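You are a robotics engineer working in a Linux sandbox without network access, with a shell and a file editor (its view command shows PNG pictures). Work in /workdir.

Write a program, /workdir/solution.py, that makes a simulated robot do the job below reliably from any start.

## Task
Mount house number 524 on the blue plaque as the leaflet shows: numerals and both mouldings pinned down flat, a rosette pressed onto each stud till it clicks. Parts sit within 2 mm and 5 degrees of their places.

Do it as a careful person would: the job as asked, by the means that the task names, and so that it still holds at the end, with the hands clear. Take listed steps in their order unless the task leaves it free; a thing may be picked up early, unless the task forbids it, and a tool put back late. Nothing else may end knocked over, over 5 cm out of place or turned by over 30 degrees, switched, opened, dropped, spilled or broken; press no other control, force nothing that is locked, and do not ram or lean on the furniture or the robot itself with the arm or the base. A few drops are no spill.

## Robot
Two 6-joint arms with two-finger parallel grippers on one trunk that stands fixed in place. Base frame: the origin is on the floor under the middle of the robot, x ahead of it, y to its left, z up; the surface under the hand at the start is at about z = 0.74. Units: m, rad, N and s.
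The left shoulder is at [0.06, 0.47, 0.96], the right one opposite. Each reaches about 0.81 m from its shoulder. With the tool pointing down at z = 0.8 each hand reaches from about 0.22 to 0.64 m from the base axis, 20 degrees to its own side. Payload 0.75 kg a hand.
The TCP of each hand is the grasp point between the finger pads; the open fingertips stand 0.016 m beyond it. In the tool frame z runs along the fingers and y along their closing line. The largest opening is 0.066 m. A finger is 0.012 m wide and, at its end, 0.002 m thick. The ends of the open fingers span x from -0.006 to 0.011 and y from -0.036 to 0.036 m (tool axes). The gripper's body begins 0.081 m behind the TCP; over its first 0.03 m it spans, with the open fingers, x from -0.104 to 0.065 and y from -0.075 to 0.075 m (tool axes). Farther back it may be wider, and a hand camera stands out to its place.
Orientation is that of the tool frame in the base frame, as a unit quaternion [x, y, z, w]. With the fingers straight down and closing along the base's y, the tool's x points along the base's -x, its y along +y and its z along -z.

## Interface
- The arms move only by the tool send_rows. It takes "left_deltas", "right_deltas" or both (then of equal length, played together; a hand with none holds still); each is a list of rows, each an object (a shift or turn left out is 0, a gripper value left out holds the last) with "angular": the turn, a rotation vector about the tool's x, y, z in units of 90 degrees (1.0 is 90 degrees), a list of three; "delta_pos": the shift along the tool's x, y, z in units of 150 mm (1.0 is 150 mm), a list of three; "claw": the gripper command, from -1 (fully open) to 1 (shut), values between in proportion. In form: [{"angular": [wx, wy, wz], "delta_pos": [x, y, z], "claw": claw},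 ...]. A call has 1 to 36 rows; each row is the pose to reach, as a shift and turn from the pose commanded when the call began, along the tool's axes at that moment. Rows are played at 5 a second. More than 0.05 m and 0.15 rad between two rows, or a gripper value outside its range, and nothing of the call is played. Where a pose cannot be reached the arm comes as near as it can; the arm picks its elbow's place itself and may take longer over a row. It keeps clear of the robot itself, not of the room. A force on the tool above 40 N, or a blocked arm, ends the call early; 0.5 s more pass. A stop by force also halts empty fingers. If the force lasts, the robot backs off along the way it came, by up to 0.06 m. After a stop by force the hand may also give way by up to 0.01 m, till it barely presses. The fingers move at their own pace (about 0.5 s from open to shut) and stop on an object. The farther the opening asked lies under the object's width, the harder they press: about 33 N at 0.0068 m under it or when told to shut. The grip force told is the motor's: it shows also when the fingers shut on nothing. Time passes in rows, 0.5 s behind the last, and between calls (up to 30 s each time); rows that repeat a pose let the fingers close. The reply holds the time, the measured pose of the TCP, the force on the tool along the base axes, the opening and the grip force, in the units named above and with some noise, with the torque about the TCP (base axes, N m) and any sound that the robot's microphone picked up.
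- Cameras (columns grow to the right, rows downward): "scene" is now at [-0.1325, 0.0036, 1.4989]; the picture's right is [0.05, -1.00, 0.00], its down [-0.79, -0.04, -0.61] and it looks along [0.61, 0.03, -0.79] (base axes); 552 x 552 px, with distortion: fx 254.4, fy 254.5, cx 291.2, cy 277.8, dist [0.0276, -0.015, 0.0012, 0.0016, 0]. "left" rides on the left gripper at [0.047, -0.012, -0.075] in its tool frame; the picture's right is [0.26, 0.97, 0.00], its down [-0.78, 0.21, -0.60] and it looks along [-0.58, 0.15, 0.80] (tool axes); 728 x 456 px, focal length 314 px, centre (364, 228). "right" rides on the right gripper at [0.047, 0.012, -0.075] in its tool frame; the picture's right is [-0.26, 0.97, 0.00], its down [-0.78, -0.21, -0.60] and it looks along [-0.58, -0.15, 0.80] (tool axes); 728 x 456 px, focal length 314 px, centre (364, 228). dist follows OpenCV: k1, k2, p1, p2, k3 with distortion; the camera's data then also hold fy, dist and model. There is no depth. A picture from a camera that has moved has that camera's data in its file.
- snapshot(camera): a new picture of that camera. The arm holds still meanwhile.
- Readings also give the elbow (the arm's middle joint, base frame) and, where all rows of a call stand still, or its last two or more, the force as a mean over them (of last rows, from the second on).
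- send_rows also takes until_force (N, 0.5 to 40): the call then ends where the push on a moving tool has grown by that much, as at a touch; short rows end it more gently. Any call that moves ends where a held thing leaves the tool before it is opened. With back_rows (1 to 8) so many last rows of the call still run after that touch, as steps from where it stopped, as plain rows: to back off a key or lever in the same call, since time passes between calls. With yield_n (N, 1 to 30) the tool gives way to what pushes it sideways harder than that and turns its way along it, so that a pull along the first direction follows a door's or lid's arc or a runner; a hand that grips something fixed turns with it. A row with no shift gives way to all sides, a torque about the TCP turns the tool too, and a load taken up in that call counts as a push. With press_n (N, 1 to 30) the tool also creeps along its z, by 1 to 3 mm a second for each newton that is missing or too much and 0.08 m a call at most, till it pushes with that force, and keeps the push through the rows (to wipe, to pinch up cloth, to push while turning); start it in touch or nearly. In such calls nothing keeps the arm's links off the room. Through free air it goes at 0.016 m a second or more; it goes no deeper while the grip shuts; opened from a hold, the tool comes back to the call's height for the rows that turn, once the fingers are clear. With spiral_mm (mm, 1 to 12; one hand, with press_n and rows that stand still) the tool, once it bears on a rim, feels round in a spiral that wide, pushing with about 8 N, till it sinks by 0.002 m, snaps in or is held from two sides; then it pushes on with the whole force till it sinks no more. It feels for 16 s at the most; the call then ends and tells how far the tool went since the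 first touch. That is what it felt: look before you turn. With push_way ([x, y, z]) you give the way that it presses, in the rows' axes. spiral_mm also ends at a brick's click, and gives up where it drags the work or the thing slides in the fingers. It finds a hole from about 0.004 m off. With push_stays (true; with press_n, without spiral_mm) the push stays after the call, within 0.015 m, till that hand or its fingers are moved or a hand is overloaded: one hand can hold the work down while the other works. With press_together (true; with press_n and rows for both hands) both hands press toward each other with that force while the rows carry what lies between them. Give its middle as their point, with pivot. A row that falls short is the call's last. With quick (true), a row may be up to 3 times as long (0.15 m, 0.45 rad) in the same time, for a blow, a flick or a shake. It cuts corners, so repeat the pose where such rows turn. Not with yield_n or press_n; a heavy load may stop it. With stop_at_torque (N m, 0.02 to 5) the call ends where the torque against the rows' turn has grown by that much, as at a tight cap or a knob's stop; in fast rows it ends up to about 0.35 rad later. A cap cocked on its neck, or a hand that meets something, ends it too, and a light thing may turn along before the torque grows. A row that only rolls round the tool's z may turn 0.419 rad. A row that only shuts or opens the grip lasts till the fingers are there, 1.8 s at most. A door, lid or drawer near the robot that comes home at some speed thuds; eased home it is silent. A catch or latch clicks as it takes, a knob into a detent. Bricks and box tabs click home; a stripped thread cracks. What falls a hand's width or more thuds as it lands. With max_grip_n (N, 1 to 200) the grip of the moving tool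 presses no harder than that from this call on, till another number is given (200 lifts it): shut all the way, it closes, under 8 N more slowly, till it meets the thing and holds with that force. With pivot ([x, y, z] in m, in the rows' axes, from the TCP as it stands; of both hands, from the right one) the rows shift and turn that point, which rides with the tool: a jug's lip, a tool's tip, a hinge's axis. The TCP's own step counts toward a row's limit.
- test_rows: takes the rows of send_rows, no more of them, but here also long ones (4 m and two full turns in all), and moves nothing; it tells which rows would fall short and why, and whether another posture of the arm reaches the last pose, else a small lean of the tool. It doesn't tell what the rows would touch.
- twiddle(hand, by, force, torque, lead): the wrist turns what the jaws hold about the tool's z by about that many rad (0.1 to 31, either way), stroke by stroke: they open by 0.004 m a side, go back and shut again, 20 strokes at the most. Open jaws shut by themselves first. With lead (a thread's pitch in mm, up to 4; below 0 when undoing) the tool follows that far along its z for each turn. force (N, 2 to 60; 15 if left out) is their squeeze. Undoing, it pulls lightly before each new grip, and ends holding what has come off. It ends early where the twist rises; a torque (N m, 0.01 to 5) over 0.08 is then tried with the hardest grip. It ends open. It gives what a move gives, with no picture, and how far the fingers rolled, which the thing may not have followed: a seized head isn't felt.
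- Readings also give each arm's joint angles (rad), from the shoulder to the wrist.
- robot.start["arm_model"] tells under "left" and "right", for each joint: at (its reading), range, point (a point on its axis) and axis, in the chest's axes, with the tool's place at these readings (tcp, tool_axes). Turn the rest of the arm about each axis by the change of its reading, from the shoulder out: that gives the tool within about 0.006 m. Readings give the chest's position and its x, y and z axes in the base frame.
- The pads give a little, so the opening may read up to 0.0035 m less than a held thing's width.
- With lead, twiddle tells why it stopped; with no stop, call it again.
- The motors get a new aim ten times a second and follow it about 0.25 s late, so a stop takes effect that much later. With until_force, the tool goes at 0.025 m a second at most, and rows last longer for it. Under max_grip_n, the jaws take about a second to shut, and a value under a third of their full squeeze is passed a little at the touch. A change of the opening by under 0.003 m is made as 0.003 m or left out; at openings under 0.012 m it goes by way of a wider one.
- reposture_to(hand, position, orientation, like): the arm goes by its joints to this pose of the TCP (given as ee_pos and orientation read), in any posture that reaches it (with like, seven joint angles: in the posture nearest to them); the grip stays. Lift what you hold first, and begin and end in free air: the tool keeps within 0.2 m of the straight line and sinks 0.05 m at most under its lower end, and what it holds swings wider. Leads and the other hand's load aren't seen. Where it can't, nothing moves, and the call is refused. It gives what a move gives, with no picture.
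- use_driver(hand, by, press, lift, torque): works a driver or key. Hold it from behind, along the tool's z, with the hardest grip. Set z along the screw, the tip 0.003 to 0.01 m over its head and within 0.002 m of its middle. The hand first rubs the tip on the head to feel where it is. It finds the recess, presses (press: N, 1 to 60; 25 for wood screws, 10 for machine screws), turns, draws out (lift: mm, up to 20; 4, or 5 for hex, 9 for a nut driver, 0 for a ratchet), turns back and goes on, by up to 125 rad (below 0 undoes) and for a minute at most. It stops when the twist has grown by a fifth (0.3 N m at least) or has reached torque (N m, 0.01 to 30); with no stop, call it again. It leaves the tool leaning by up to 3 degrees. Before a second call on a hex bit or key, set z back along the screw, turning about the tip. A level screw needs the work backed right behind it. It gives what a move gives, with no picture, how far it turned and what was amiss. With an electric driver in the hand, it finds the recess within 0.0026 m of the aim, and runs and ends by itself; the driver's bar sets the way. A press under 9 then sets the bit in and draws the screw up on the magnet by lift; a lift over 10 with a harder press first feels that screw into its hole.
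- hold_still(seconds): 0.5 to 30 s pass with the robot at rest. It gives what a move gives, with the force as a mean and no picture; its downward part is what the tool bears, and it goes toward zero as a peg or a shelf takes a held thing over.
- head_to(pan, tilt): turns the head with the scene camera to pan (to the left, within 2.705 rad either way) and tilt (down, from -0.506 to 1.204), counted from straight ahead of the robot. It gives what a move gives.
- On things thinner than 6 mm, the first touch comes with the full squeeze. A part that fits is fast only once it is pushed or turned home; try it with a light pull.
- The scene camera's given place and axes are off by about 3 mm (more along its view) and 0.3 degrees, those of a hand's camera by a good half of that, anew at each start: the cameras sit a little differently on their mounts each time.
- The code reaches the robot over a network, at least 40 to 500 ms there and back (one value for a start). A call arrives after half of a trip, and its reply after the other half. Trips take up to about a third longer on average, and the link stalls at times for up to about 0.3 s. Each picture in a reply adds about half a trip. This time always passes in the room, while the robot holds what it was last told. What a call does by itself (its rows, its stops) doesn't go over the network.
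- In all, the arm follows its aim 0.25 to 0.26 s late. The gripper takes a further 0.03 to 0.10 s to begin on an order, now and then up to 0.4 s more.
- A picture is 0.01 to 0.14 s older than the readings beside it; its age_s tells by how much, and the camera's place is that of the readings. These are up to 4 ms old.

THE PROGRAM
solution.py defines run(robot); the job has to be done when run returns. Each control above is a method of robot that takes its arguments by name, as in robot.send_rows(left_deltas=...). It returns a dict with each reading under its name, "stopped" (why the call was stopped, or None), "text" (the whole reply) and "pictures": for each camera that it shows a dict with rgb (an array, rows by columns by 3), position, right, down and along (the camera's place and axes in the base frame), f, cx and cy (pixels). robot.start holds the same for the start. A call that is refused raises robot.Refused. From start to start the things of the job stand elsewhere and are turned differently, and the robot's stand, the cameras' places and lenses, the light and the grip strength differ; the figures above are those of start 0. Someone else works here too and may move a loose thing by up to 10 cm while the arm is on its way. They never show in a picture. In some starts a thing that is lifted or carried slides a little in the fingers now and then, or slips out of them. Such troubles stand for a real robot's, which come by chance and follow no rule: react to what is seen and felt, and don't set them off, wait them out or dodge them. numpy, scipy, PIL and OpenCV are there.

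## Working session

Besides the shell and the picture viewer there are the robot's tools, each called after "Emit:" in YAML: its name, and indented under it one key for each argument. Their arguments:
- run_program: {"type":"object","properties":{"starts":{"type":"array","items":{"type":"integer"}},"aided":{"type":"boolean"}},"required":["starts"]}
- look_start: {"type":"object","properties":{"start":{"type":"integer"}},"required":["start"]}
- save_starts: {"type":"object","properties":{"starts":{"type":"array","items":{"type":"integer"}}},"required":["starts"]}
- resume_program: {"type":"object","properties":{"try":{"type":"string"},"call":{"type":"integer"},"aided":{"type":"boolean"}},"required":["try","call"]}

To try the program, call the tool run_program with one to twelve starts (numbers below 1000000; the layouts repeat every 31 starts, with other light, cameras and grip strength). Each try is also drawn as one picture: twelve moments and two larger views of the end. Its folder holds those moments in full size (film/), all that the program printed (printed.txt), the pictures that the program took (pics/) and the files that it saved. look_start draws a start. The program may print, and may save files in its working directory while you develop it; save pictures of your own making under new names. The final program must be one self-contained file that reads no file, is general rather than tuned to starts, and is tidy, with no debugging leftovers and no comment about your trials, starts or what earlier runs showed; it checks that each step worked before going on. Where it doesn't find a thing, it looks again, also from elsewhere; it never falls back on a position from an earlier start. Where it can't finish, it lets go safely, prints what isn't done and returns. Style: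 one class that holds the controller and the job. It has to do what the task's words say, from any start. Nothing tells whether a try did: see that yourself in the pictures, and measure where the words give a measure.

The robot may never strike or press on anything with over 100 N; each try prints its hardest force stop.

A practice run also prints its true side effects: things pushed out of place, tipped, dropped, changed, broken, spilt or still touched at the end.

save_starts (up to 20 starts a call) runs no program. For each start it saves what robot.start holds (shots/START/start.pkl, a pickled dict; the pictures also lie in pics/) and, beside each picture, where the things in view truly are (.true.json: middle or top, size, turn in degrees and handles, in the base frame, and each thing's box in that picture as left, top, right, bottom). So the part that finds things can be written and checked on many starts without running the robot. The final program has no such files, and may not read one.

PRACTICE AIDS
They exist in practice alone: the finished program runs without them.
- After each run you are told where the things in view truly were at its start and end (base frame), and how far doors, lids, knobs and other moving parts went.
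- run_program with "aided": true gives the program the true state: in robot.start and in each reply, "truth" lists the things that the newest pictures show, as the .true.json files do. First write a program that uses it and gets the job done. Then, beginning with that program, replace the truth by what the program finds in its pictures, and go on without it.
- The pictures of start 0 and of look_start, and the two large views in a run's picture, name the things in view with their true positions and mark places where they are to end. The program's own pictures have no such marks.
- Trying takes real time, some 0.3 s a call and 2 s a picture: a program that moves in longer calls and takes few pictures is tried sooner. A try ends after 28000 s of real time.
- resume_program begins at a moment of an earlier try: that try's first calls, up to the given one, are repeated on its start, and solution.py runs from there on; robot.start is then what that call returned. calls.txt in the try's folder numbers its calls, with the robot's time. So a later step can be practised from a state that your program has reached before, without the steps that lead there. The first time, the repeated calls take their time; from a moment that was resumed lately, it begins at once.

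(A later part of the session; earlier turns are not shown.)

Emit:
run_program:
  starts: [84,88,94,95,96,97,98,99,100,101,102,103]

```text
start 84: the program ran to its end; ended at 822 s after 417 calls; force stops 0; side effects: none; picture: runs/049_start84/film.png
truly, at the start (base frame, m): blue house plaque middle [0.477, 0.018, 0.752], turned -158.0 degrees; numeral five middle [0.585, 0.253, 0.755], turned -97.0 degrees; numeral two middle [0.48, 0.302, 0.755], turned -97.0 degrees; numeral four middle [0.604, 0.408, 0.755], turned -97.0 degrees; gold moulding middle [0.585, -0.305, 0.755], turned 1.0 degrees; gold moulding middle [0.586, -0.36, 0.755], turned 1.0 degrees; gold rosette middle [0.501, -0.436, 0.75], turned 91.0 degrees; gold rosette middle [0.559, -0.435, 0.75], turned 91.0 degrees; gold rosette middle [0.617, -0.434, 0.75], turned 91.0 degrees; gold rosette middle [0.675, -0.433, 0.75], turned 91.0 degrees; trim tray middle [0.587, -0.375, 0.747], turned -89.0 degrees
truly, at the end (base frame, m): blue house plaque middle [0.339, -0.07, 0.752], turned -91.0 degrees; numeral five middle [0.328, 0.001, 0.76], turned -91.0 degrees; numeral two middle [0.327, -0.069, 0.76], turned -91.0 degrees; numeral four middle [0.327, -0.139, 0.76], turned -91.0 degrees; gold moulding middle [0.277, -0.069, 0.76], turned 89.0 degrees; gold moulding middle [0.379, -0.07, 0.76], turned 89.0 degrees; gold rosette middle [0.28, -0.209, 0.765], turned -82.0 degrees; gold rosette middle [0.372, -0.21, 0.765], turned 38.0 degrees; gold rosette middle [0.284, 0.071, 0.765], turned 89.0 degrees; gold rosette middle [0.376, 0.07, 0.765], turned -169.0 degrees; orange t-shirt middle [0.497, -0.64, 0.775], its own corners (two of the hem, then the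 upper outer ends) [[0.417, -0.635, 0.742], [0.492, -0.617, 0.741], [0.514, -0.738, 0.741], [0.437, -0.567, 0.743]], the middle of its top edge [0.589, -0.692, 0.742], 17% lying open; numeral three middle [0.49, 0.385, 0.755], turned -97.0 degrees; numeral tray middle [0.539, 0.337, 0.747], turned -97.0 degrees; trim tray middle [0.587, -0.375, 0.747], turned -89.0 degrees; numeral seven middle [0.594, 0.33, 0.755], turned -97.0 degrees
lower moulding: stopped in row 10 (right hand): the held thing left the tool; the commanded pose is now the measured one; trying again
House number 524 is mounted.

start 88: the program ran to its end; ended at 610 s after 314 calls; force stops 0; side effects: none; picture: runs/049_start88/film.png
truly, at the start (base frame, m): blue house plaque middle [0.493, 0.089, 0.752], turned -161.0 degrees; numeral five middle [0.641, 0.354, 0.755], turned -66.0 degrees; numeral two middle [0.525, 0.342, 0.755], turned -66.0 degrees; numeral four middle [0.576, 0.497, 0.755], turned -66.0 degrees; gold moulding middle [0.619, -0.17, 0.755], turned 6.0 degrees; gold moulding middle [0.625, -0.224, 0.755], turned 6.0 degrees; gold rosette middle [0.546, -0.308, 0.75], turned 96.0 degrees; gold rosette middle [0.604, -0.302, 0.75], turned 96.0 degrees; gold rosette middle [0.661, -0.296, 0.75], turned 96.0 degrees; gold rosette middle [0.719, -0.29, 0.75], turned 96.0 degrees; trim tray middle [0.627, -0.239, 0.747], turned -84.0 degrees; numeral three middle [0.491, 0.418, 0.755], turned -66.0 degrees; orange t-shirt middle [0.547, -0.49, 0.775], its own corners (two of the hem, then the upper outer ends) [[0.466, -0.485, 0.742], [0.542, -0.467, 0.741], [0.563, -0.588, 0.741], [0.486, -0.417, 0.743]], the middle of its top edge [0.639, -0.543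, 0.742], 17% lying open; numeral tray middle [0.558, 0.403, 0.747], turned -66.0 degrees
truly, at the end (base frame, m): blue house plaque middle [0.407, -0.099, 0.752], turned -146.0 degrees; numeral five middle [0.459, -0.05, 0.76], turned -146.0 degrees; numeral two middle [0.401, -0.089, 0.76], turned -146.0 degrees; numeral four middle [0.343, -0.128, 0.76], turned -146.0 degrees; gold moulding middle [0.372, -0.047, 0.76], turned 34.0 degrees; gold moulding middle [0.43, -0.132, 0.76], turned 34.0 degrees; gold rosette middle [0.31, -0.205, 0.765], turned 138.0 degrees; gold rosette middle [0.259, -0.129, 0.765], turned -102.0 degrees; gold rosette middle [0.543, -0.049, 0.765], turned 138.0 degrees; gold rosette middle [0.491, 0.027, 0.765], turned 138.0 degrees; numeral three middle [0.491, 0.418, 0.755], turned -66.0 degrees; orange t-shirt middle [0.547, -0.49, 0.775], its own corners (two of the hem, then the upper outer ends) [[0.466, -0.485, 0.742], [0.542, -0.467, 0.741], [0.563, -0.588, 0.741], [0.486, -0.417, 0.743]], the middle of its top edge [0.639, -0.543, 0.742], 17% lying open; numeral tray middle [0.558, 0.403, 0.747], turned -66.0 degrees; numeral seven middle [0.608, 0.426, 0.755], turned -66.0 degrees; trim tray middle [0.627, -0.24, 0.747], turned -84.0 degrees
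House number 524 is mounted.

start 94: the program ran to its end; ended at 750 s after 418 calls; force stops 0; side effects: none; picture: runs/049_start94/film.png
truly, at the start (base frame, m): blue house plaque middle [0.485, -0.022, 0.752], turned 167.0 degrees; numeral five middle [0.608, 0.274, 0.755], turned -94.0 degrees; numeral two middle [0.501, 0.318, 0.755], turned -94.0 degrees; numeral four middle [0.62, 0.43, 0.755], turned -94.0 degrees; gold moulding middle [0.55, -0.302, 0.755], turned 2.0 degrees; gold moulding middle [0.552, -0.357, 0.755], turned 2.0 degrees; gold rosette middle [0.468, -0.435, 0.75], turned 92.0 degrees; gold rosette middle [0.526, -0.433, 0.75], turned 92.0 degrees; gold rosette middle [0.584, -0.431, 0.75], turned 92.0 degrees; gold rosette middle [0.642, -0.428, 0.75], turned 92.0 degrees; trim tray middle [0.553, -0.372, 0.747], turned -88.0 degrees; orange t-shirt middle [0.497, -0.64, 0.775], its own corners (two of the hem, then the upper outer ends) [[0.416, -0.635, 0.742], [0.492, -0.617, 0.741], [0.513, -0.738, 0.741], [0.436, -0.567, 0.743]], the middle of its top edge [0.589, -0.693, 0.742], 17% lying open; numeral three middle [0.507, 0.402, 0.755], turned -94.0 degrees; numeral tray middle [0.559, 0.356, 0.747], turned -94.0 degrees
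truly, at the end (base frame, m): blue house plaque middle [0.403, -0.1, 0.752], turned 164.0 degrees; numeral five middle [0.473, -0.108, 0.76], turned 164.0 degrees; numeral two middle [0.406, -0.088, 0.76], turned 164.0 degrees; numeral four middle [0.339, -0.069, 0.76], turned 164.0 degrees; gold moulding middle [0.42, -0.039, 0.76], turned -16.0 degrees; gold moulding middle [0.392, -0.137, 0.76], turned -16.0 degrees; gold rosette middle [0.259, -0.094, 0.765], turned 146.0 degrees; gold rosette middle [0.285, -0.006, 0.765], turned 174.0 degrees; gold rosette middle [0.528, -0.172, 0.765], turned 144.0 degrees; gold rosette middle [0.554, -0.083, 0.765], turned 115.0 degrees; orange t-shirt middle [0.497, -0.64, 0.775], its own corners (two of the hem, then the upper outer ends) [[0.416, -0.635, 0.742], [0.492, -0.617, 0.741], [0.513, -0.738, 0.741], [0.436, -0.567, 0.743]], the middle of its top edge [0.589, -0.693, 0.742], 17% lying open; numeral three middle [0.508, 0.402, 0.755], turned -95.0 degrees; trim tray middle [0.552, -0.372, 0.747], turned -88.0 degrees; numeral tray middle [0.56, 0.356, 0.747], turned -95.0 degrees; numeral seven middle [0.614, 0.352, 0.755], turned -95.0 degrees
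lower left rosette: the part is no longer where it was; trying again
House number 524 is mounted.

start 95: the program ran to its end; ended at 666 s after 378 calls; force stops 0; side effects: none; picture: runs/049_start95/film.png
truly, at the start (base frame, m): blue house plaque middle [0.441, 0.062, 0.752], turned 144.0 degrees; numeral five middle [0.571, 0.343, 0.755], turned -93.0 degrees; numeral two middle [0.463, 0.385, 0.755], turned -93.0 degrees; numeral four middle [0.58, 0.499, 0.755], turned -93.0 degrees; gold moulding middle [0.567, -0.208, 0.755], turned -5.0 degrees; gold moulding middle [0.561, -0.263, 0.755], turned -5.0 degrees; gold rosette middle [0.468, -0.329, 0.75], turned 85.0 degrees; gold rosette middle [0.525, -0.335, 0.75], turned 85.0 degrees; gold rosette middle [0.583, -0.34, 0.75], turned 85.0 degrees; gold rosette middle [0.641, -0.346, 0.75], turned 85.0 degrees; trim tray middle [0.56, -0.278, 0.747], turned -95.0 degrees; orange t-shirt middle [0.497, -0.54, 0.775], its own corners (two of the hem, then the upper outer ends) [[0.416, -0.535, 0.742], [0.492, -0.517, 0.741], [0.513, -0.638, 0.741], [0.436, -0.467, 0.743]], the middle of its top edge [0.589, -0.593, 0.742], 17% lying open; numeral tray middle [0.521, 0.424, 0.747], turned -93.0 degrees; numeral three middle [0.468, 0.468, 0.755], turned -93.0 degrees; numeral seven middle [0.575, 0.421, 0.755], turned -93.0 degrees
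truly, at the end (base frame, m): blue house plaque middle [0.413, -0.077, 0.752], turned 172.0 degrees; numeral five middle [0.484, -0.075, 0.76], turned 172.0 degrees; numeral two middle [0.414, -0.065, 0.76], turned 172.0 degrees; numeral four middle [0.345, -0.056, 0.76], turned 172.0 degrees; gold moulding middle [0.421, -0.015, 0.76], turned -8.0 degrees; gold moulding middle [0.407, -0.116, 0.76], turned -8.0 degrees; gold rosette middle [0.269, -0.092, 0.765], turned 147.0 degrees; gold rosette middle [0.282, -0.001, 0.765], turned 133.0 degrees; gold rosette middle [0.547, -0.13, 0.765], turned 86.0 degrees; gold rosette middle [0.559, -0.039, 0.765], turned 116.0 degrees; orange t-shirt middle [0.497, -0.54, 0.775], its own corners (two of the hem, then the upper outer ends) [[0.416, -0.535, 0.742], [0.492, -0.517, 0.741], [0.513, -0.638, 0.741], [0.436, -0.467, 0.743]], the middle of its top edge [0.589, -0.593, 0.742], 17% lying open; numeral three middle [0.468, 0.468, 0.755], turned -93.0 degrees; numeral tray middle [0.521, 0.424, 0.747], turned -93.0 degrees; numeral seven middle [0.575, 0.421, 0.755], turned -93.0 degrees; trim tray middle [0.56, -0.277, 0.747], turned -95.0 degrees
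House number 524 is mounted.

start 96: the program ran to its end; ended at 576 s after 335 calls; force stops 0; side effects: none; picture: runs/049_start96/film.png
truly, at the start (base frame, m): blue house plaque middle [0.521, 0.086, 0.752], turned -90.0 degrees; numeral five middle [0.622, 0.358, 0.755], turned -84.0 degrees; numeral two middle [0.508, 0.381, 0.755], turned -84.0 degrees; numeral four middle [0.605, 0.513, 0.755], turned -84.0 degrees; gold moulding middle [0.577, -0.225, 0.755], turned 6.0 degrees; gold moulding middle [0.582, -0.28, 0.755], turned 6.0 degrees; gold rosette middle [0.503, -0.363, 0.75], turned 96.0 degrees; gold rosette middle [0.561, -0.357, 0.75], turned 96.0 degrees; gold rosette middle [0.618, -0.352, 0.75], turned 96.0 degrees; gold rosette middle [0.676, -0.346, 0.75], turned 96.0 degrees; trim tray middle [0.584, -0.295, 0.747], turned -84.0 degrees; orange t-shirt middle [0.497, -0.54, 0.775], its own corners (two of the hem, then the upper outer ends) [[0.417, -0.535, 0.742], [0.492, -0.517, 0.741], [0.514, -0.638, 0.741], [0.436, -0.467, 0.743]], the middle of its top edge [0.589, -0.592, 0.742], 17% lying open
truly, at the end (base frame, m): blue house plaque middle [0.354, -0.09, 0.752], turned -108.0 degrees; numeral five middle [0.365, -0.02, 0.76], turned -108.0 degrees; numeral two middle [0.343, -0.087, 0.76], turned -108.0 degrees; numeral four middle [0.321, -0.153, 0.76], turned -108.0 degrees; gold moulding middle [0.392, -0.103, 0.76], turned 72.0 degrees; gold moulding middle [0.295, -0.071, 0.76], turned 72.0 degrees; gold rosette middle [0.256, -0.206, 0.765], turned -94.0 degrees; gold rosette middle [0.343, -0.234, 0.765], turned -94.0 degrees; gold rosette middle [0.343, 0.061, 0.765], turned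 146.0 degrees; gold rosette middle [0.43, 0.032, 0.765], turned 145.0 degrees; orange t-shirt middle [0.497, -0.54, 0.775], its own corners (two of the hem, then the upper outer ends) [[0.417, -0.535, 0.742], [0.492, -0.517, 0.741], [0.514, -0.638, 0.741], [0.436, -0.467, 0.743]], the middle of its top edge [0.589, -0.592, 0.742], 17% lying open; numeral three middle [0.499, 0.465, 0.755], turned -84.0 degrees; numeral tray middle [0.558, 0.429, 0.747], turned -84.0 degrees; numeral seven middle [0.613, 0.435, 0.755], turned -84.0 degrees; trim tray middle [0.584, -0.295, 0.747], turned -84.0 degrees
House number 524 is mounted.

start 97: the program ran to its end; ended at 1129 s after 603 calls; force stops 0; side effects: none; picture: runs/049_start97/film.png
truly, at the start (base frame, m): blue house plaque middle [0.54, -0.002, 0.752], turned 166.0 degrees; numeral five middle [0.657, 0.277, 0.755], turned -72.0 degrees; numeral two middle [0.541, 0.278, 0.755], turned -72.0 degrees; numeral four middle [0.609, 0.426, 0.755], turned -72.0 degrees; gold moulding middle [0.59, -0.278, 0.755], turned 10.0 degrees; gold moulding middle [0.6, -0.332, 0.755], turned 10.0 degrees; gold rosette middle [0.527, -0.421, 0.75], turned 100.0 degrees; gold rosette middle [0.584, -0.411, 0.75], turned 100.0 degrees; gold rosette middle [0.641, -0.401, 0.75], turned 100.0 degrees; gold rosette middle [0.698, -0.39, 0.75], turned 100.0 degrees; trim tray middle [0.602, -0.347, 0.747], turned -80.0 degrees; orange t-shirt middle [0.547, -0.64, 0.775], its own corners (two of the hem, then the upper outer ends) [[0.466, -0.635, 0.742], [0.542, -0.617, 0.741], [0.563, -0.738, 0.741], [0.486, -0.567, 0.743]], the middle of its top edge [0.639, -0.693, 0.742], 17% lying open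; numeral three middle [0.515, 0.357, 0.755], turned -72.0 degrees; numeral tray middle [0.58, 0.334, 0.747], turned -72.0 degrees
truly, at the end (base frame, m): blue house plaque middle [0.429, -0.113, 0.752], turned -166.0 degrees; numeral five middle [0.494, -0.085, 0.76], turned -166.0 degrees; numeral two middle [0.426, -0.102, 0.76], turned -166.0 degrees; numeral four middle [0.358, -0.119, 0.76], turned -166.0 degrees; gold moulding middle [0.414, -0.052, 0.76], turned 14.0 degrees; gold moulding middle [0.439, -0.151, 0.76], turned 14.0 degrees; gold rosette middle [0.302, -0.181, 0.765], turned -177.0 degrees; gold rosette middle [0.279, -0.092, 0.765], turned 153.0 degrees; gold rosette middle [0.573, -0.112, 0.765], turned 145.0 degrees; gold rosette middle [0.55, -0.023, 0.765], turned 153.0 degrees; orange t-shirt middle [0.547, -0.64, 0.775], its own corners (two of the hem, then the upper outer ends) [[0.466, -0.635, 0.742], [0.542, -0.617, 0.741], [0.563, -0.738, 0.741], [0.486, -0.567, 0.743]], the middle of its top edge [0.639, -0.693, 0.742], 17% lying open; numeral three middle [0.515, 0.358, 0.755], turned -72.0 degrees; numeral tray middle [0.58, 0.335, 0.747], turned -72.0 degrees; trim tray middle [0.601, -0.348, 0.747], turned -80.0 degrees; numeral seven middle [0.633, 0.352, 0.755], turned -72.0 degrees
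lower moulding: the part did not find its place; trying again
lower moulding: the part did not find its place; trying again
lower moulding: the part is no longer where it was; trying again
House number 524 is mounted.

start 98: the program ran to its end; ended at 680 s after 340 calls; force stops 0; side effects: none; picture: runs/049_start98/film.png
truly, at the start (base frame, m): blue house plaque middle [0.489, -0.048, 0.752], turned 176.0 degrees; numeral five middle [0.651, 0.271, 0.755], turned -80.0 degrees; numeral two middle [0.536, 0.288, 0.755], turned -80.0 degrees; numeral four middle [0.624, 0.425, 0.755], turned -80.0 degrees; gold moulding middle [0.577, -0.3, 0.755], turned 13.0 degrees; gold moulding middle [0.589, -0.354, 0.755], turned 13.0 degrees; gold rosette middle [0.521, -0.446, 0.75], turned 103.0 degrees; gold rosette middle [0.578, -0.433, 0.75], turned 103.0 degrees; gold rosette middle [0.634, -0.421, 0.75], turned 103.0 degrees; gold rosette middle [0.691, -0.408, 0.75], turned 103.0 degrees; trim tray middle [0.593, -0.369, 0.747], turned -77.0 degrees; orange t-shirt middle [0.547, -0.64, 0.775], its own corners (two of the hem, then the upper outer ends) [[0.466, -0.635, 0.742], [0.542, -0.617, 0.741], [0.563, -0.738, 0.741], [0.486, -0.567, 0.743]], the middle of its top edge [0.639, -0.693, 0.742], 17% lying open; numeral three middle [0.522, 0.37, 0.755], turned -80.0 degrees; numeral tray middle [0.583, 0.339, 0.747], turned -80.0 degrees
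truly, at the end (base frame, m): blue house plaque middle [0.42, -0.069, 0.752], turned 176.0 degrees; numeral five middle [0.49, -0.063, 0.76], turned 176.0 degrees; numeral two middle [0.421, -0.058, 0.76], turned 176.0 degrees; numeral four middle [0.351, -0.053, 0.76], turned 176.0 degrees; gold moulding middle [0.424, -0.007, 0.76], turned -4.0 degrees; gold moulding middle [0.417, -0.109, 0.76], turned -4.0 degrees; gold rosette middle [0.278, -0.093, 0.765], turned 168.0 degrees; gold rosette middle [0.284, -0.002, 0.765], turned 168.0 degrees; gold rosette middle [0.557, -0.114, 0.765], turned 139.0 degrees; gold rosette middle [0.564, -0.022, 0.765], turned 159.0 degrees; orange t-shirt middle [0.547, -0.64, 0.775], its own corners (two of the hem, then the upper outer ends) [[0.466, -0.635, 0.742], [0.542, -0.617, 0.741], [0.563, -0.738, 0.741], [0.486, -0.567, 0.743]], the middle of its top edge [0.639, -0.693, 0.742], 17% lying open; numeral three middle [0.522, 0.37, 0.755], turned -80.0 degrees; numeral tray middle [0.583, 0.339, 0.747], turned -80.0 degrees; trim tray middle [0.592, -0.368, 0.747], turned -77.0 degrees; numeral seven middle [0.638, 0.348, 0.755], turned -80.0 degrees
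House number 524 is mounted.

start 99: the program ran to its end; ended at 758 s after 395 calls; force stops 0; side effects: none; picture: runs/049_start99/film.png
truly, at the start (base frame, m): blue house plaque middle [0.445, 0.036, 0.752], turned 66.0 degrees; numeral five middle [0.564, 0.309, 0.755], turned -90.0 degrees; numeral two middle [0.453, 0.345, 0.755], turned -90.0 degrees; numeral four middle [0.564, 0.465, 0.755], turned -90.0 degrees; gold moulding middle [0.599, -0.257, 0.755], turned -6.0 degrees; gold moulding middle [0.593, -0.312, 0.755], turned -6.0 degrees; gold rosette middle [0.499, -0.378, 0.75], turned 84.0 degrees; gold rosette middle [0.557, -0.384, 0.75], turned 84.0 degrees; gold rosette middle [0.614, -0.39, 0.75], turned 84.0 degrees; gold rosette middle [0.672, -0.396, 0.75], turned 84.0 degrees; trim tray middle [0.592, -0.327, 0.747], turned -96.0 degrees; numeral tray middle [0.509, 0.387, 0.747], turned -90.0 degrees
truly, at the end (base frame, m): blue house plaque middle [0.321, -0.069, 0.752], turned 89.0 degrees; numeral five middle [0.332, -0.139, 0.76], turned 89.0 degrees; numeral two middle [0.333, -0.069, 0.76], turned 89.0 degrees; numeral four middle [0.334, 0.001, 0.76], turned 89.0 degrees; gold moulding middle [0.384, -0.071, 0.76], turned 89.0 degrees; gold moulding middle [0.282, -0.068, 0.76], turned 89.0 degrees; gold rosette middle [0.284, -0.208, 0.765], turned -28.0 degrees; gold rosette middle [0.376, -0.21, 0.765], turned 92.0 degrees; gold rosette middle [0.29, 0.072, 0.765], turned 152.0 degrees; gold rosette middle [0.382, 0.07, 0.765], turned 152.0 degrees; orange t-shirt middle [0.497, -0.59, 0.775], its own corners (two of the hem, then the upper outer ends) [[0.417, -0.585, 0.742], [0.492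, -0.567, 0.741], [0.514, -0.688, 0.741], [0.437, -0.517, 0.743]], the middle of its top edge [0.589, -0.642, 0.742], 17% lying open; numeral three middle [0.454, 0.429, 0.755], turned -90.0 degrees; numeral tray middle [0.509, 0.387, 0.747], turned -90.0 degrees; numeral seven middle [0.564, 0.387, 0.755], turned -90.0 degrees; trim tray middle [0.592, -0.328, 0.747], turned -96.0 degrees
House number 524 is mounted.

start 100: the program ran to its end; ended at 628 s after 397 calls; force stops 1, the hardest at 46 N; side effects: none; picture: runs/049_start100/film.png
truly, at the start (base frame, m): blue house plaque middle [0.468, 0.045, 0.752], turned -156.0 degrees; numeral five middle [0.578, 0.324, 0.755], turned -106.0 degrees; numeral two middle [0.482, 0.389, 0.755], turned -106.0 degrees; numeral four middle [0.622, 0.474, 0.755], turned -106.0 degrees; gold moulding middle [0.517, -0.234, 0.755], turned 9.0 degrees; gold moulding middle [0.526, -0.288, 0.755], turned 9.0 degrees; gold rosette middle [0.452, -0.377, 0.75], turned 99.0 degrees; gold rosette middle [0.509, -0.367, 0.75], turned 99.0 degrees; gold rosette middle [0.567, -0.358, 0.75], turned 99.0 degrees; gold rosette middle [0.624, -0.348, 0.75], turned 99.0 degrees; trim tray middle [0.528, -0.303, 0.747], turned -81.0 degrees
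truly, at the end (base frame, m): blue house plaque middle [0.407, -0.095, 0.752], turned -145.0 degrees; numeral five middle [0.457, -0.045, 0.76], turned -145.0 degrees; numeral two middle [0.4, -0.085, 0.76], turned -145.0 degrees; numeral four middle [0.343, -0.126, 0.76], turned -145.0 degrees; gold moulding middle [0.371, -0.044, 0.76], turned 35.0 degrees; gold moulding middle [0.429, -0.127, 0.76], turned 35.0 degrees; gold rosette middle [0.259, -0.129, 0.765], turned 142.0 degrees; gold rosette middle [0.541, -0.042, 0.765], turned 173.0 degrees; gold rosette middle [0.312, -0.204, 0.765], turned 112.0 degrees; orange t-shirt middle [0.497, -0.59, 0.775], its own corners (two of the hem, then the upper outer ends) [[0.417, -0.585, 0.742], [0.492, -0.567, 0.741], [0.514, -0.688, 0.741], [0.437, -0.517, 0.743]], the middle of its top edge [0.589, -0.642, 0.742], 17% lying open; numeral three middle [0.506, 0.47, 0.755], turned -106.0 degrees; numeral tray middle [0.547, 0.414, 0.747], turned -106.0 degrees; numeral seven middle [0.6, 0.399, 0.755], turned -106.0 degrees; trim tray middle [0.529, -0.304, 0.747], turned -81.0 degrees
lower left rosette: stopped in row 3 (right hand): the force on the tool passed its limit at 46 N (the readings are from after the stop); the commanded pose is now the measured one; trying again
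lower left rosette: the part is no longer where it was; trying again
lower left rosette: the part is no longer where it was; trying again
lower left rosette: the part is no longer where it was; trying again
lower left rosette: the part is no longer where it was; trying again
lower left rosette: the part is no longer where it was; trying again
lower left rosette: the part is no longer where it was; trying again
House number 524 is mounted.

start 101: the program ran to its end; ended at 662 s after 357 calls; force stops 0; side effects: none; picture: runs/049_start101/film.png
truly, at the start (base frame, m): blue house plaque middle [0.493, -0.024, 0.752], turned 145.0 degrees; numeral five middle [0.583, 0.266, 0.755], turned -95.0 degrees; numeral two middle [0.476, 0.312, 0.755], turned -95.0 degrees; numeral four middle [0.597, 0.422, 0.755], turned -95.0 degrees; gold moulding middle [0.556, -0.278, 0.755], turned 5.0 degrees; gold moulding middle [0.561, -0.333, 0.755], turned 5.0 degrees; gold rosette middle [0.482, -0.415, 0.75], turned 95.0 degrees; gold rosette middle [0.539, -0.41, 0.75], turned 95.0 degrees; gold rosette middle [0.597, -0.405, 0.75], turned 95.0 degrees; gold rosette middle [0.655, -0.4, 0.75], turned 95.0 degrees; trim tray middle [0.563, -0.348, 0.747], turned -85.0 degrees; orange t-shirt middle [0.497, -0.64, 0.775], its own corners (two of the hem, then the upper outer ends) [[0.417, -0.635, 0.742], [0.492, -0.617, 0.741], [0.514, -0.738, 0.741], [0.437, -0.567, 0.743]], the middle of its top edge [0.589, -0.692, 0.742], 17% lying open; numeral tray middle [0.535, 0.349, 0.747], turned -95.0 degrees; numeral three middle [0.484, 0.396, 0.755], turned -95.0 degrees
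truly, at the end (base frame, m): blue house plaque middle [0.42, -0.117, 0.752], turned 170.0 degrees; numeral five middle [0.491, -0.117, 0.76], turned 170.0 degrees; numeral two middle [0.422, -0.105, 0.76], turned 170.0 degrees; numeral four middle [0.353, -0.093, 0.76], turned 170.0 degrees; gold moulding middle [0.431, -0.055, 0.76], turned -10.0 degrees; gold moulding middle [0.414, -0.155, 0.76], turned -10.0 degrees; gold rosette middle [0.292, -0.036, 0.765], turned 124.0 degrees; gold rosette middle [0.277, -0.127, 0.765], turned 124.0 degrees; orange t-shirt middle [0.497, -0.64, 0.775], its own corners (two of the hem, then the upper outer ends) [[0.417, -0.635, 0.742], [0.492, -0.617, 0.741], [0.514, -0.738, 0.741], [0.437, -0.567, 0.743]], the middle of its top edge [0.589, -0.692, 0.742], 17% lying open; numeral three middle [0.484, 0.396, 0.755], turned -95.0 degrees; numeral tray middle [0.535, 0.349, 0.747], turned -95.0 degrees; trim tray middle [0.563, -0.348, 0.747], turned -85.0 degrees; numeral seven middle [0.589, 0.344, 0.755], turned -95.0 degrees
House number 524 is mounted.

start 102: the program ran to its end; ended at 592 s after 333 calls; force stops 0; side effects: none; picture: runs/049_start102/film.png
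truly, at the start (base frame, m): blue house plaque middle [0.464, 0.082, 0.752], turned -128.0 degrees; numeral five middle [0.598, 0.337, 0.755], turned -88.0 degrees; numeral two middle [0.487, 0.369, 0.755], turned -88.0 degrees; numeral four middle [0.593, 0.493, 0.755], turned -88.0 degrees; gold moulding middle [0.565, -0.223, 0.755], turned -4.0 degrees; gold moulding middle [0.562, -0.278, 0.755], turned -4.0 degrees; gold rosette middle [0.47, -0.347, 0.75], turned 86.0 degrees; gold rosette middle [0.528, -0.351, 0.75], turned 86.0 degrees; gold rosette middle [0.586, -0.354, 0.75], turned 86.0 degrees; gold rosette middle [0.644, -0.358, 0.75], turned 86.0 degrees; trim tray middle [0.561, -0.293, 0.747], turned -94.0 degrees; numeral three middle [0.484, 0.453, 0.755], turned -88.0 degrees; numeral tray middle [0.541, 0.413, 0.747], turned -88.0 degrees
truly, at the end (base frame, m): blue house plaque middle [0.323, -0.056, 0.752], turned -100.0 degrees; numeral five middle [0.324, 0.015, 0.76], turned -100.0 degrees; numeral two middle [0.311, -0.054, 0.76], turned -100.0 degrees; numeral four middle [0.299, -0.123, 0.76], turned -100.0 degrees; gold moulding middle [0.261, -0.045, 0.76], turned 80.0 degrees; gold moulding middle [0.362, -0.063, 0.76], turned 80.0 degrees; gold rosette middle [0.241, -0.184, 0.765], turned -156.0 degrees; gold rosette middle [0.331, -0.2, 0.765], turned 83.0 degrees; gold rosette middle [0.291, 0.092, 0.765], turned 137.0 degrees; gold rosette middle [0.382, 0.075, 0.765], turned 132.0 degrees; orange t-shirt middle [0.497, -0.54, 0.775], its own corners (two of the hem, then the upper outer ends) [[0.417, -0.535, 0.742], [0.492, -0.517, 0.741], [0.514, -0.638, 0.741], [0.436, -0.467, 0.743]], the middle of its top edge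 [0.589, -0.592, 0.742], 17% lying open; numeral three middle [0.485, 0.453, 0.755], turned -88.0 degrees; numeral tray middle [0.541, 0.413, 0.747], turned -88.0 degrees; numeral seven middle [0.596, 0.415, 0.755], turned -88.0 degrees; trim tray middle [0.561, -0.292, 0.747], turned -94.0 degrees
House number 524 is mounted.

start 103: the program ran to its end; ended at 588 s after 337 calls; force stops 0; side effects: none; picture: runs/049_start103/film.png
truly, at the start (base frame, m): blue house plaque middle [0.458, 0.094, 0.752], turned 143.0 degrees; numeral five middle [0.602, 0.338, 0.755], turned -90.0 degrees; numeral two middle [0.492, 0.374, 0.755], turned -90.0 degrees; numeral four middle [0.602, 0.494, 0.755], turned -90.0 degrees; gold moulding middle [0.55, -0.232, 0.755], turned 5.0 degrees; gold moulding middle [0.555, -0.287, 0.755], turned 5.0 degrees; gold rosette middle [0.475, -0.369, 0.75], turned 95.0 degrees; gold rosette middle [0.532, -0.364, 0.75], turned 95.0 degrees; gold rosette middle [0.59, -0.359, 0.75], turned 95.0 degrees; gold rosette middle [0.648, -0.354, 0.75], turned 95.0 degrees; trim tray middle [0.556, -0.302, 0.747], turned -85.0 degrees; orange t-shirt middle [0.497, -0.54, 0.775], its own corners (two of the hem, then the upper outer ends) [[0.417, -0.535, 0.742], [0.492, -0.517, 0.741], [0.514, -0.638, 0.741], [0.436, -0.467, 0.743]], the middle of its top edge [0.589, -0.592, 0.742], 17% lying open
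truly, at the end (base frame, m): blue house plaque middle [0.412, -0.084, 0.752], turned 176.0 degrees; numeral five middle [0.483, -0.077, 0.76], turned 176.0 degrees; numeral two middle [0.413, -0.072, 0.76], turned 176.0 degrees; numeral four middle [0.343, -0.067, 0.76], turned 175.0 degrees; gold moulding middle [0.417, -0.021, 0.76], turned -4.0 degrees; gold moulding middle [0.409, -0.123, 0.76], turned -4.0 degrees; gold rosette middle [0.27, -0.107, 0.765], turned 128.0 degrees; gold rosette middle [0.277, -0.015, 0.765], turned 116.0 degrees; gold rosette middle [0.549, -0.129, 0.765], turned 99.0 degrees; gold rosette middle [0.556, -0.037, 0.765], turned 129.0 degrees; orange t-shirt middle [0.497, -0.54, 0.775], its own corners (two of the hem, then the upper outer ends) [[0.417, -0.535, 0.742], [0.492, -0.517, 0.741], [0.514, -0.638, 0.741], [0.436, -0.467, 0.743]], the middle of its top edge [0.589, -0.592, 0.742], 17% lying open; numeral three middle [0.492, 0.458, 0.755], turned -90.0 degrees; numeral tray middle [0.547, 0.416, 0.747], turned -90.0 degrees; numeral seven middle [0.602, 0.417, 0.755], turned -90.0 degrees; trim tray middle [0.556, -0.301, 0.747], turned -85.0 degrees
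House number 524 is mounted.
```

View /workdir/runs/049_start100/film.png

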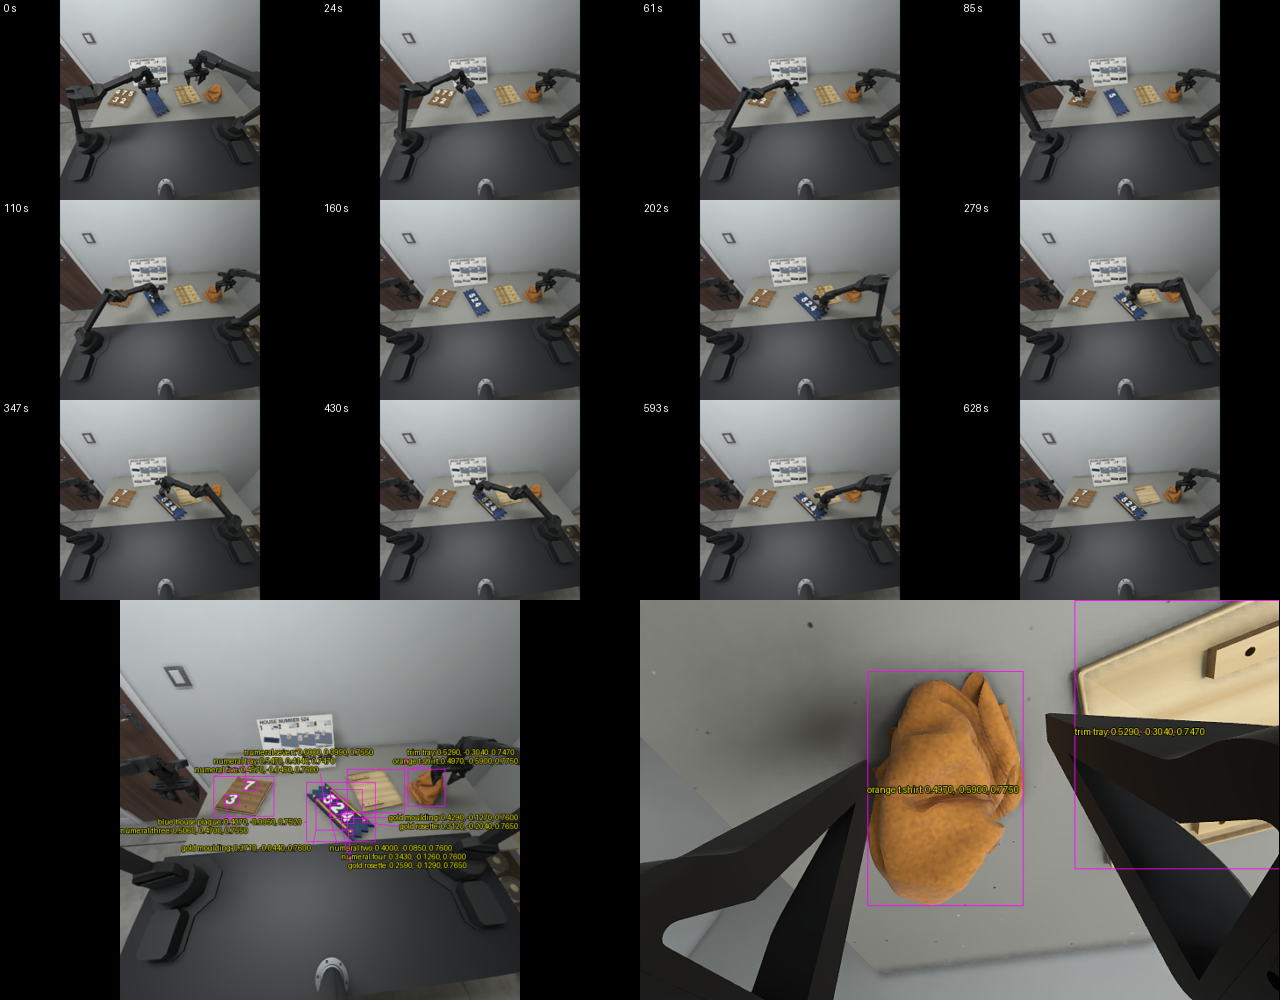

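```bash
cd /workdir/runs; awk '/===== lower left rosette/{p=1} p' 049_start100/notes.txt | cut -c1-230 | head -130
```

```text
 168 ===== lower left rosette t 285.7
 170   spot sup 1.00 n 90 sides [22 24 33 33] [ 622.8 -355.5  754.5   -0.    -0.     0. ]
 170 grip right 9 placer right lean 24 tilt 0 strain 1.44 1.9
 173   refine pick sup 1.00 n 92 sides [26 24 35 33] [ 622.9 -353.7  753.5    0.     0.    -0. ] d [ 0.1  1.7 -0.9  0.   0.  -0. ]
 176   refine pick sup 1.00 n 90 sides [21 24 34 33] [ 623.2 -353.5  753.2    0.     0.    -0. ] d [ 0.2  0.2 -0.3 -0.   0.  -0. ]
 178     sink [ 1.5 -0.2  1.9] [0.5 1.1 0.6]
 178   hold right err [-1.2  0.7 -0.2 -0.1 -0.3 -0.1]
 179   gap 0.0185 F [0.7, 0.6, 4.0]
 181   load sup 1.00 [14 19 12 15] [ 0.7  0.1  0.4 -0.   1.   0. ] gap 0.0185
 183   load sup 1.00 [14 19 12 15] [ 0.5  0.1  1.  -0.   1.4  0. ] gap 0.0185
 183   plaque r rings 0 sup 0.93 n 130 d [-1.  -0.5 -0.1 -0.1 -0.  -0.1] at [ 400.6  -90.1 -144.8]
 185     creep aim [ 0.  -0.  10.5] at [-1.8 -1.3  9.  -0.3  0.4  0.1] F 3.2
 186   load sup 0.79 [ 5 19  7 14] [ 0.8  0.2 -0.1  0.   0.3 -0. ] gap 0.0185
 186   plaque r rings 0 sup 0.87 n 104 d [-0.1 -0.7  0.3 -0.  -0.  -0.1] at [ 400.7  -89.7 -144.8]
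 187     creep aim [-0.  0.  4.] at [-0.   0.3  5.6  0.2  0.3  0.1] F 2.8
 188     creep aim [-0.   0.   1.5] at [ 0.9  1.   4.4  0.4 -0.2  0.2] F 4.5
 189     bear 5 F [-3.0, -3.7, 2.9] at [-0.5 -0.5  2.7]
 192 press
 194   plaque r rings 0 sup 0.73 n 102 d [-0.4 -0.2 -0.1 -0.  -0.  -0.2] at [ 401.2  -89.5 -145. ]
 197     creep err [0.9 1.4 3.5] F 6.0
 198     bear 11 F [-5.5, -3.9, 16.6] at [-1.2 -0.5  5.4]
 199     bear 14 F [2.8, 2.6, 21.0] at [-1.3 -0.7  5.2]
 200     bear 17 F [-5.4, -5.0, 25.0] at [-1.5 -0.7  5.1]
 201     bear 20 F [2.1, 2.3, 29.9] at [-2.  -0.8  5.1]
 202 !! ['stopped in row 3 (right hand): the force on the tool passed its limit at 46 N (the readings are from after the stop); the commanded pose is now the measured one']
 202 >> lower left rosette: stopped in row 3 (right hand): the force on the tool passed its limit at 46 N (the readings are from after the stop); the commanded pose is now the measured one; trying again 
 202 recover
 205 in step right False
 208   plaque r rings 0 sup 0.94 n 317 d [ 0.1  0.6  0.2  0.1 -0.   0. ] at [ 401.7  -90.1 -144.9]
 208   refine judge sup 0.27 n 24 sides [ 0 10  8 10] [ 490.5   28.1  776.9    0.1   -0.  -144.9] d [-0.6  0.4  6.   0.   0.  -0. ]
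 210   plaque r rings 0 sup 0.94 n 623 d [ 0.3  0.   0.2 -0.1 -0.2  0. ] at [ 401.5  -90.2 -144.9]
 210   refine judge sup 0.51 n 47 sides [11 19 17 19] [ 489.9   29.4  778.1    0.     0.1 -144.9] d [-0.6 -1.1  7.2 -0.1  0.1  0. ]
 212   plaque r rings 0 sup 0.87 n 531 d [ 0.4  0.1 -0.1 -0.1 -0.2  0.1] at [ 401.7  -90.3 -144.8]
 212   refine judge sup 0.45 n 41 sides [ 5 18 16 17] [ 489.8   29.3  777.6    0.     0.1 -144.8] d [-0.5 -1.1  6.7 -0.1  0.   0. ]
 214   spot sup 0.92 n 83 sides [24 22 33 28] [498.4  33.2 769.9  -0.    0.   21.8]
 214 grip right 9 placer right lean 24 tilt 0 strain 2.29 1.98
 217   refine pick sup 0.57 n 52 sides [ 8 12 16 26] [495.   33.2 773.1  -0.1   0.   21.8] d [-3.2  1.3  3.2 -0.   0.   0. ]
 217   spot None
 217 >> lower left rosette: the part is no longer where it was; trying again 
 217 recover
 221   spot sup 0.83 n 75 sides [21 22 33 20] [498.6  33.5 768.7  -0.   -0.   21.8]
 221 grip right 9 placer right lean 24 tilt 0 strain 2.31 1.98
 224   refine pick sup 0.61 n 56 sides [10 12 16 28] [495.   33.5 773.   -0.    0.   21.8] d [-3.3  1.3  4.3 -0.   0.   0. ]
 224   spot sup 0.63 n 58 sides [14 19 25 19] [493.8  32.5 774.4   0.    0.    0. ]
 227   refine pick sup 0.54 n 49 sides [ 7  4 22 25] [493.7  32.3 774.4   0.    0.   29.9] d [-0.1 -0.1 -0.1  0.   0.  -0.1]
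 227 >> lower left rosette: the part is no longer where it was; trying again 
 227 recover
 231   spot sup 0.92 n 83 sides [24 21 33 29] [498.1  33.2 769.7  -0.    0.   21.8]
 231 grip right 9 placer right lean 24 tilt 0 strain 2.28 1.98
 234   refine pick sup 0.66 n 61 sides [ 9 15 22 27] [494.9  33.4 772.9  -0.    0.   21.8] d [-2.9  1.3  3.1 -0.   0.   0. ]
 234   spot None
 234 >> lower left rosette: the part is no longer where it was; trying again 
 234 recover
 237   spot sup 0.90 n 81 sides [22 22 33 28] [497.9  33.  770.7  -0.    0.   21.8]
 237 grip right 9 placer right lean 24 tilt 0 strain 2.26 1.98
 240   refine pick sup 0.58 n 53 sides [ 8 12 19 24] [494.7  33.2 773.5  -0.    0.   21.8] d [-2.9  1.4  2.7 -0.   0.   0. ]
 240   spot None
 240 >> lower left rosette: the part is no longer where it was; trying again 
 240 recover
 243   spot sup 0.90 n 81 sides [21 24 33 27] [498.   33.2 770.6  -0.    0.   21.8]
 243 grip right 4 placer right lean 32 tilt 0 strain 2.89 2.55
 246   refine pick sup 0.46 n 41 sides [ 1 12 16 20] [495.2  33.1 774.1  -0.    0.   21.8] d [-2.6  1.   3.5 -0.   0.  -0. ]
 246   spot None
 246 >> lower left rosette: the part is no longer where it was; trying again 
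 246 recover
 249   spot sup 0.83 n 75 sides [23 21 33 22] [497.7  33.2 770.   -0.    0.   21.8]
 249 grip right 9 placer right lean 24 tilt 0 strain 2.26 1.98
 252   refine pick sup 0.59 n 54 sides [ 9 10 23 23] [494.4  33.2 773.7  -0.1   0.   21.8] d [-3.1  1.2  3.6 -0.   0.  -0. ]
 252   spot None
 252 >> lower left rosette: the part is no longer where it was; trying again 
 252 recover
 256   spot sup 0.92 n 83 sides [23 23 33 28] [498.1  33.2 769.8  -0.    0.   21.8]
 256 grip right 9 placer right lean 24 tilt 0 strain 2.28 1.98
 259   refine pick sup 0.62 n 56 sides [ 9 11 20 25] [495.   33.4 772.8   0.    0.   21.8] d [-2.7  1.3  3.   0.   0.   0. ]
 259   spot sup 0.62 n 56 sides [ 9 10 21 25] [495.   33.5 772.8   0.    0.   21.8]
 262   refine pick sup 0.62 n 56 sides [ 8  8 24 26] [494.3  32.8 774.2  -0.    0.   21.8] d [-0.9 -0.3  1.4 -0.   0.   0. ]
 264     sink [0.6 1.1 2. ] [-0.1 -1.2 -2. ]
 264   hold right err [ 1.7 -0.7  1.4  0.1  0.2  0.3]
 265   gap 0.0187 F [13.6, 17.3, 0.2]
 267   load sup 1.00 [16 18 12 13] [-2.2 -0.1 -0.5 -0.  18.3  0. ] gap 0.0187
 270   load sup 0.91 [14 17 10 13] [-2.2 -0.1 -0.7 -0.  18.4  0. ] gap 0.0187
 270   plaque r rings 0 sup 0.82 n 108 d [-0.4 -2.4  0.  -0.1  0.  -0.3] at [ 401.1  -87.9 -145.1]
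 272     creep aim [ 0.   0.  10.5] at [ 1.7  0.4 13.8  0.2 -0.4 -0.3] F 3.4
 273   load sup 0.91 [16 18  8 13] [-2.1 -0.3 -0.4  0.  19.4 -0. ] gap 0.0187
 273   plaque r rings 0 sup 0.82 n 134 d [ 0.2  0.2  0.6 -0.1 -0.1  0.2] at [ 401.2  -88.4 -144.9]
 274     creep aim [0. 0. 4.] at [ 0.8  0.4  4.4  0.3  0.1 -0.5] F 3.6
 275     creep aim [0.  0.  1.5] at [ 0.9  1.   4.   0.5 -0.2  0.1] F 5.8
 276     bear 5 F [1.2, 3.6, 4.7] at [-1.4 -0.5  4. ]
 279 press
 281   plaque r rings 0 sup 0.77 n 107 d [ 0.2  1.3 -0.3 -0.  -0.  -0. ] at [ 402.3  -89.6 -144.9]
 284     creep err [-0.3  0.6  1.6] F 8.3
 285 !! ['heard: snap']
 285     bear 11 F [2.3, 3.8, 17.3] at [ 0.6 -0.6  2.2]
 289   plaque r rings 0 sup 0.96 n 323 d [ 0.3  0.4 -0.   0.1 -0.   0.1] at [ 402.3  -89.9 -144.9]
 289   refine judge sup 0.93 n 84 sides [24 22 29 31] [ 490.5   28.2  771.2    0.1   -0.  -144.8] d [-0.   0.3  0.3  0.   0.   0. ]
 289 >> lower left rosette: mounted 
 289 ===== upper left rosette t 463.3
 291   spot sup 1.00 n 84 sides [27 33 33 23] [ 511.3 -373.4  755.2   -0.     0.    21.8]
 291 grip right 62 placer right lean 16 tilt 0 strain 0.68 1.69
 294   refine pick sup 0.96 n 86 sides [32 30 24 24] [ 511.1 -371.9  753.9   -0.     0.    21.8] d [ 0.3  1.5 -1.3 -0.   0.   0. ]
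 297   refine pick sup 0.99 n 91 sides [35 32 24 25] [ 510.8 -371.5  754.6   -0.1    0.    21.9] d [-0.1  0.5  0.7 -0.   0.   0.1]
 298     sink [-1.5  0.5 -1.5] [-1.5  0.5 -1.5]
 298   hold right err [ 1.8 -0.5  1.   0.2  0.3  0. ]
 299   gap 0.0189 F [-3.2, -0.6, 5.1]
 301   load sup 1.00 [12 11 17 15] [-1.7  0.1 -0.9 -0.   0.6 -0. ] gap 0.0189
 304   load sup 1.00 [12 11 17 15] [-1.8  0.1 -0.6  0.   0.7 -0. ] gap 0.0189
 304   plaque r rings 0 sup 0.98 n 88 d [-0.2  0.5 -0.3  0.  -0.   0. ] at [ 402.7  -90.  -144.8]
 306     creep aim [ 0.   0.  10.5] at [-1.8  1.9  6.8  0.6  0.4 -0. ] F 2.6
 307   load sup 1.00 [12 10 17 15] [-1.5  0.2 -1.5  0.  -0.1 -0. ] gap 0.0189
 307   plaque r None
 308     creep aim [0. 0. 4.] at [-0.3 -0.1  5.2 -0.2 -0.1 -0.1] F 2.4
 309     creep aim [0.  0.  1.5] at [ 0.1  0.3  4.2 -0.2 -0.1 -0. ] F 4.4
 310     bear 5 F [-3.0, -1.9, 4.2] at [ 1.1 -0.8  1.5]
 313 press
 315   plaque r rings 0 sup 0.69 n 68 d [ 0.1  0.2 -0.4  0.  -0.  -0.1] at [ 402.7  -90.  -144.9]
 318     creep err [1.8 1.6 2.6] F 3.8
 319     bear 11 F [-4.7, -4.3, 13.9] at [-1.7 -0.2  2.3]
 320 !! ['heard: snap']
 320     bear 14 F [-0.5, -1.1, 18.7] at [-1.9 -0.3  1.9]
 324   plaque r rings 0 sup 0.98 n 437 d [ 0.1 -0.1 -0.  -0.   0.1  0. ] at [ 402.6  -89.8 -144.9]
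 324   refine judge sup 0.96 n 87 sides [24 25 33 31] [ 543.5  -47.4  771.5    0.    -0.  -144.9] d [0.  0.3 0.6 0.  0.  0. ]
 324 >> upper left rosette: mounted 
 324 ===== lower right rosette t 517.2
 326   spot sup 1.00 n 90 sides [33 33 24 24] [ 454.9 -383.6  752.7   -0.     0.    21.8]
 326 grip right 0 placer right lean 0 tilt 0 strain 0.16 0.33
 329   refine pick sup 1.00 n 90 sides [24 24 33 33] [ 453.3 -381.9  754.3    0.1   -0.    21.8] d [-0.9  2.1  1.6  0.1 -0.  -0. ]
 332   refine pick sup 0.99 n 89 sides [23 24 33 33] [ 453.2 -381.7  754.8    0.1   -0.    21.8] d [ 0.   0.2  0.6  0.  -0.  -0.1]
 333     sink [-3.2 -0.  -2. ] [-3.2 -0.  -2. ]
 333   hold right err [ 2.9  1.2  2.  -0.1  0.8  0.1]
 334   gap 0.0187 F [-3.0, -0.4, 6.8]
```

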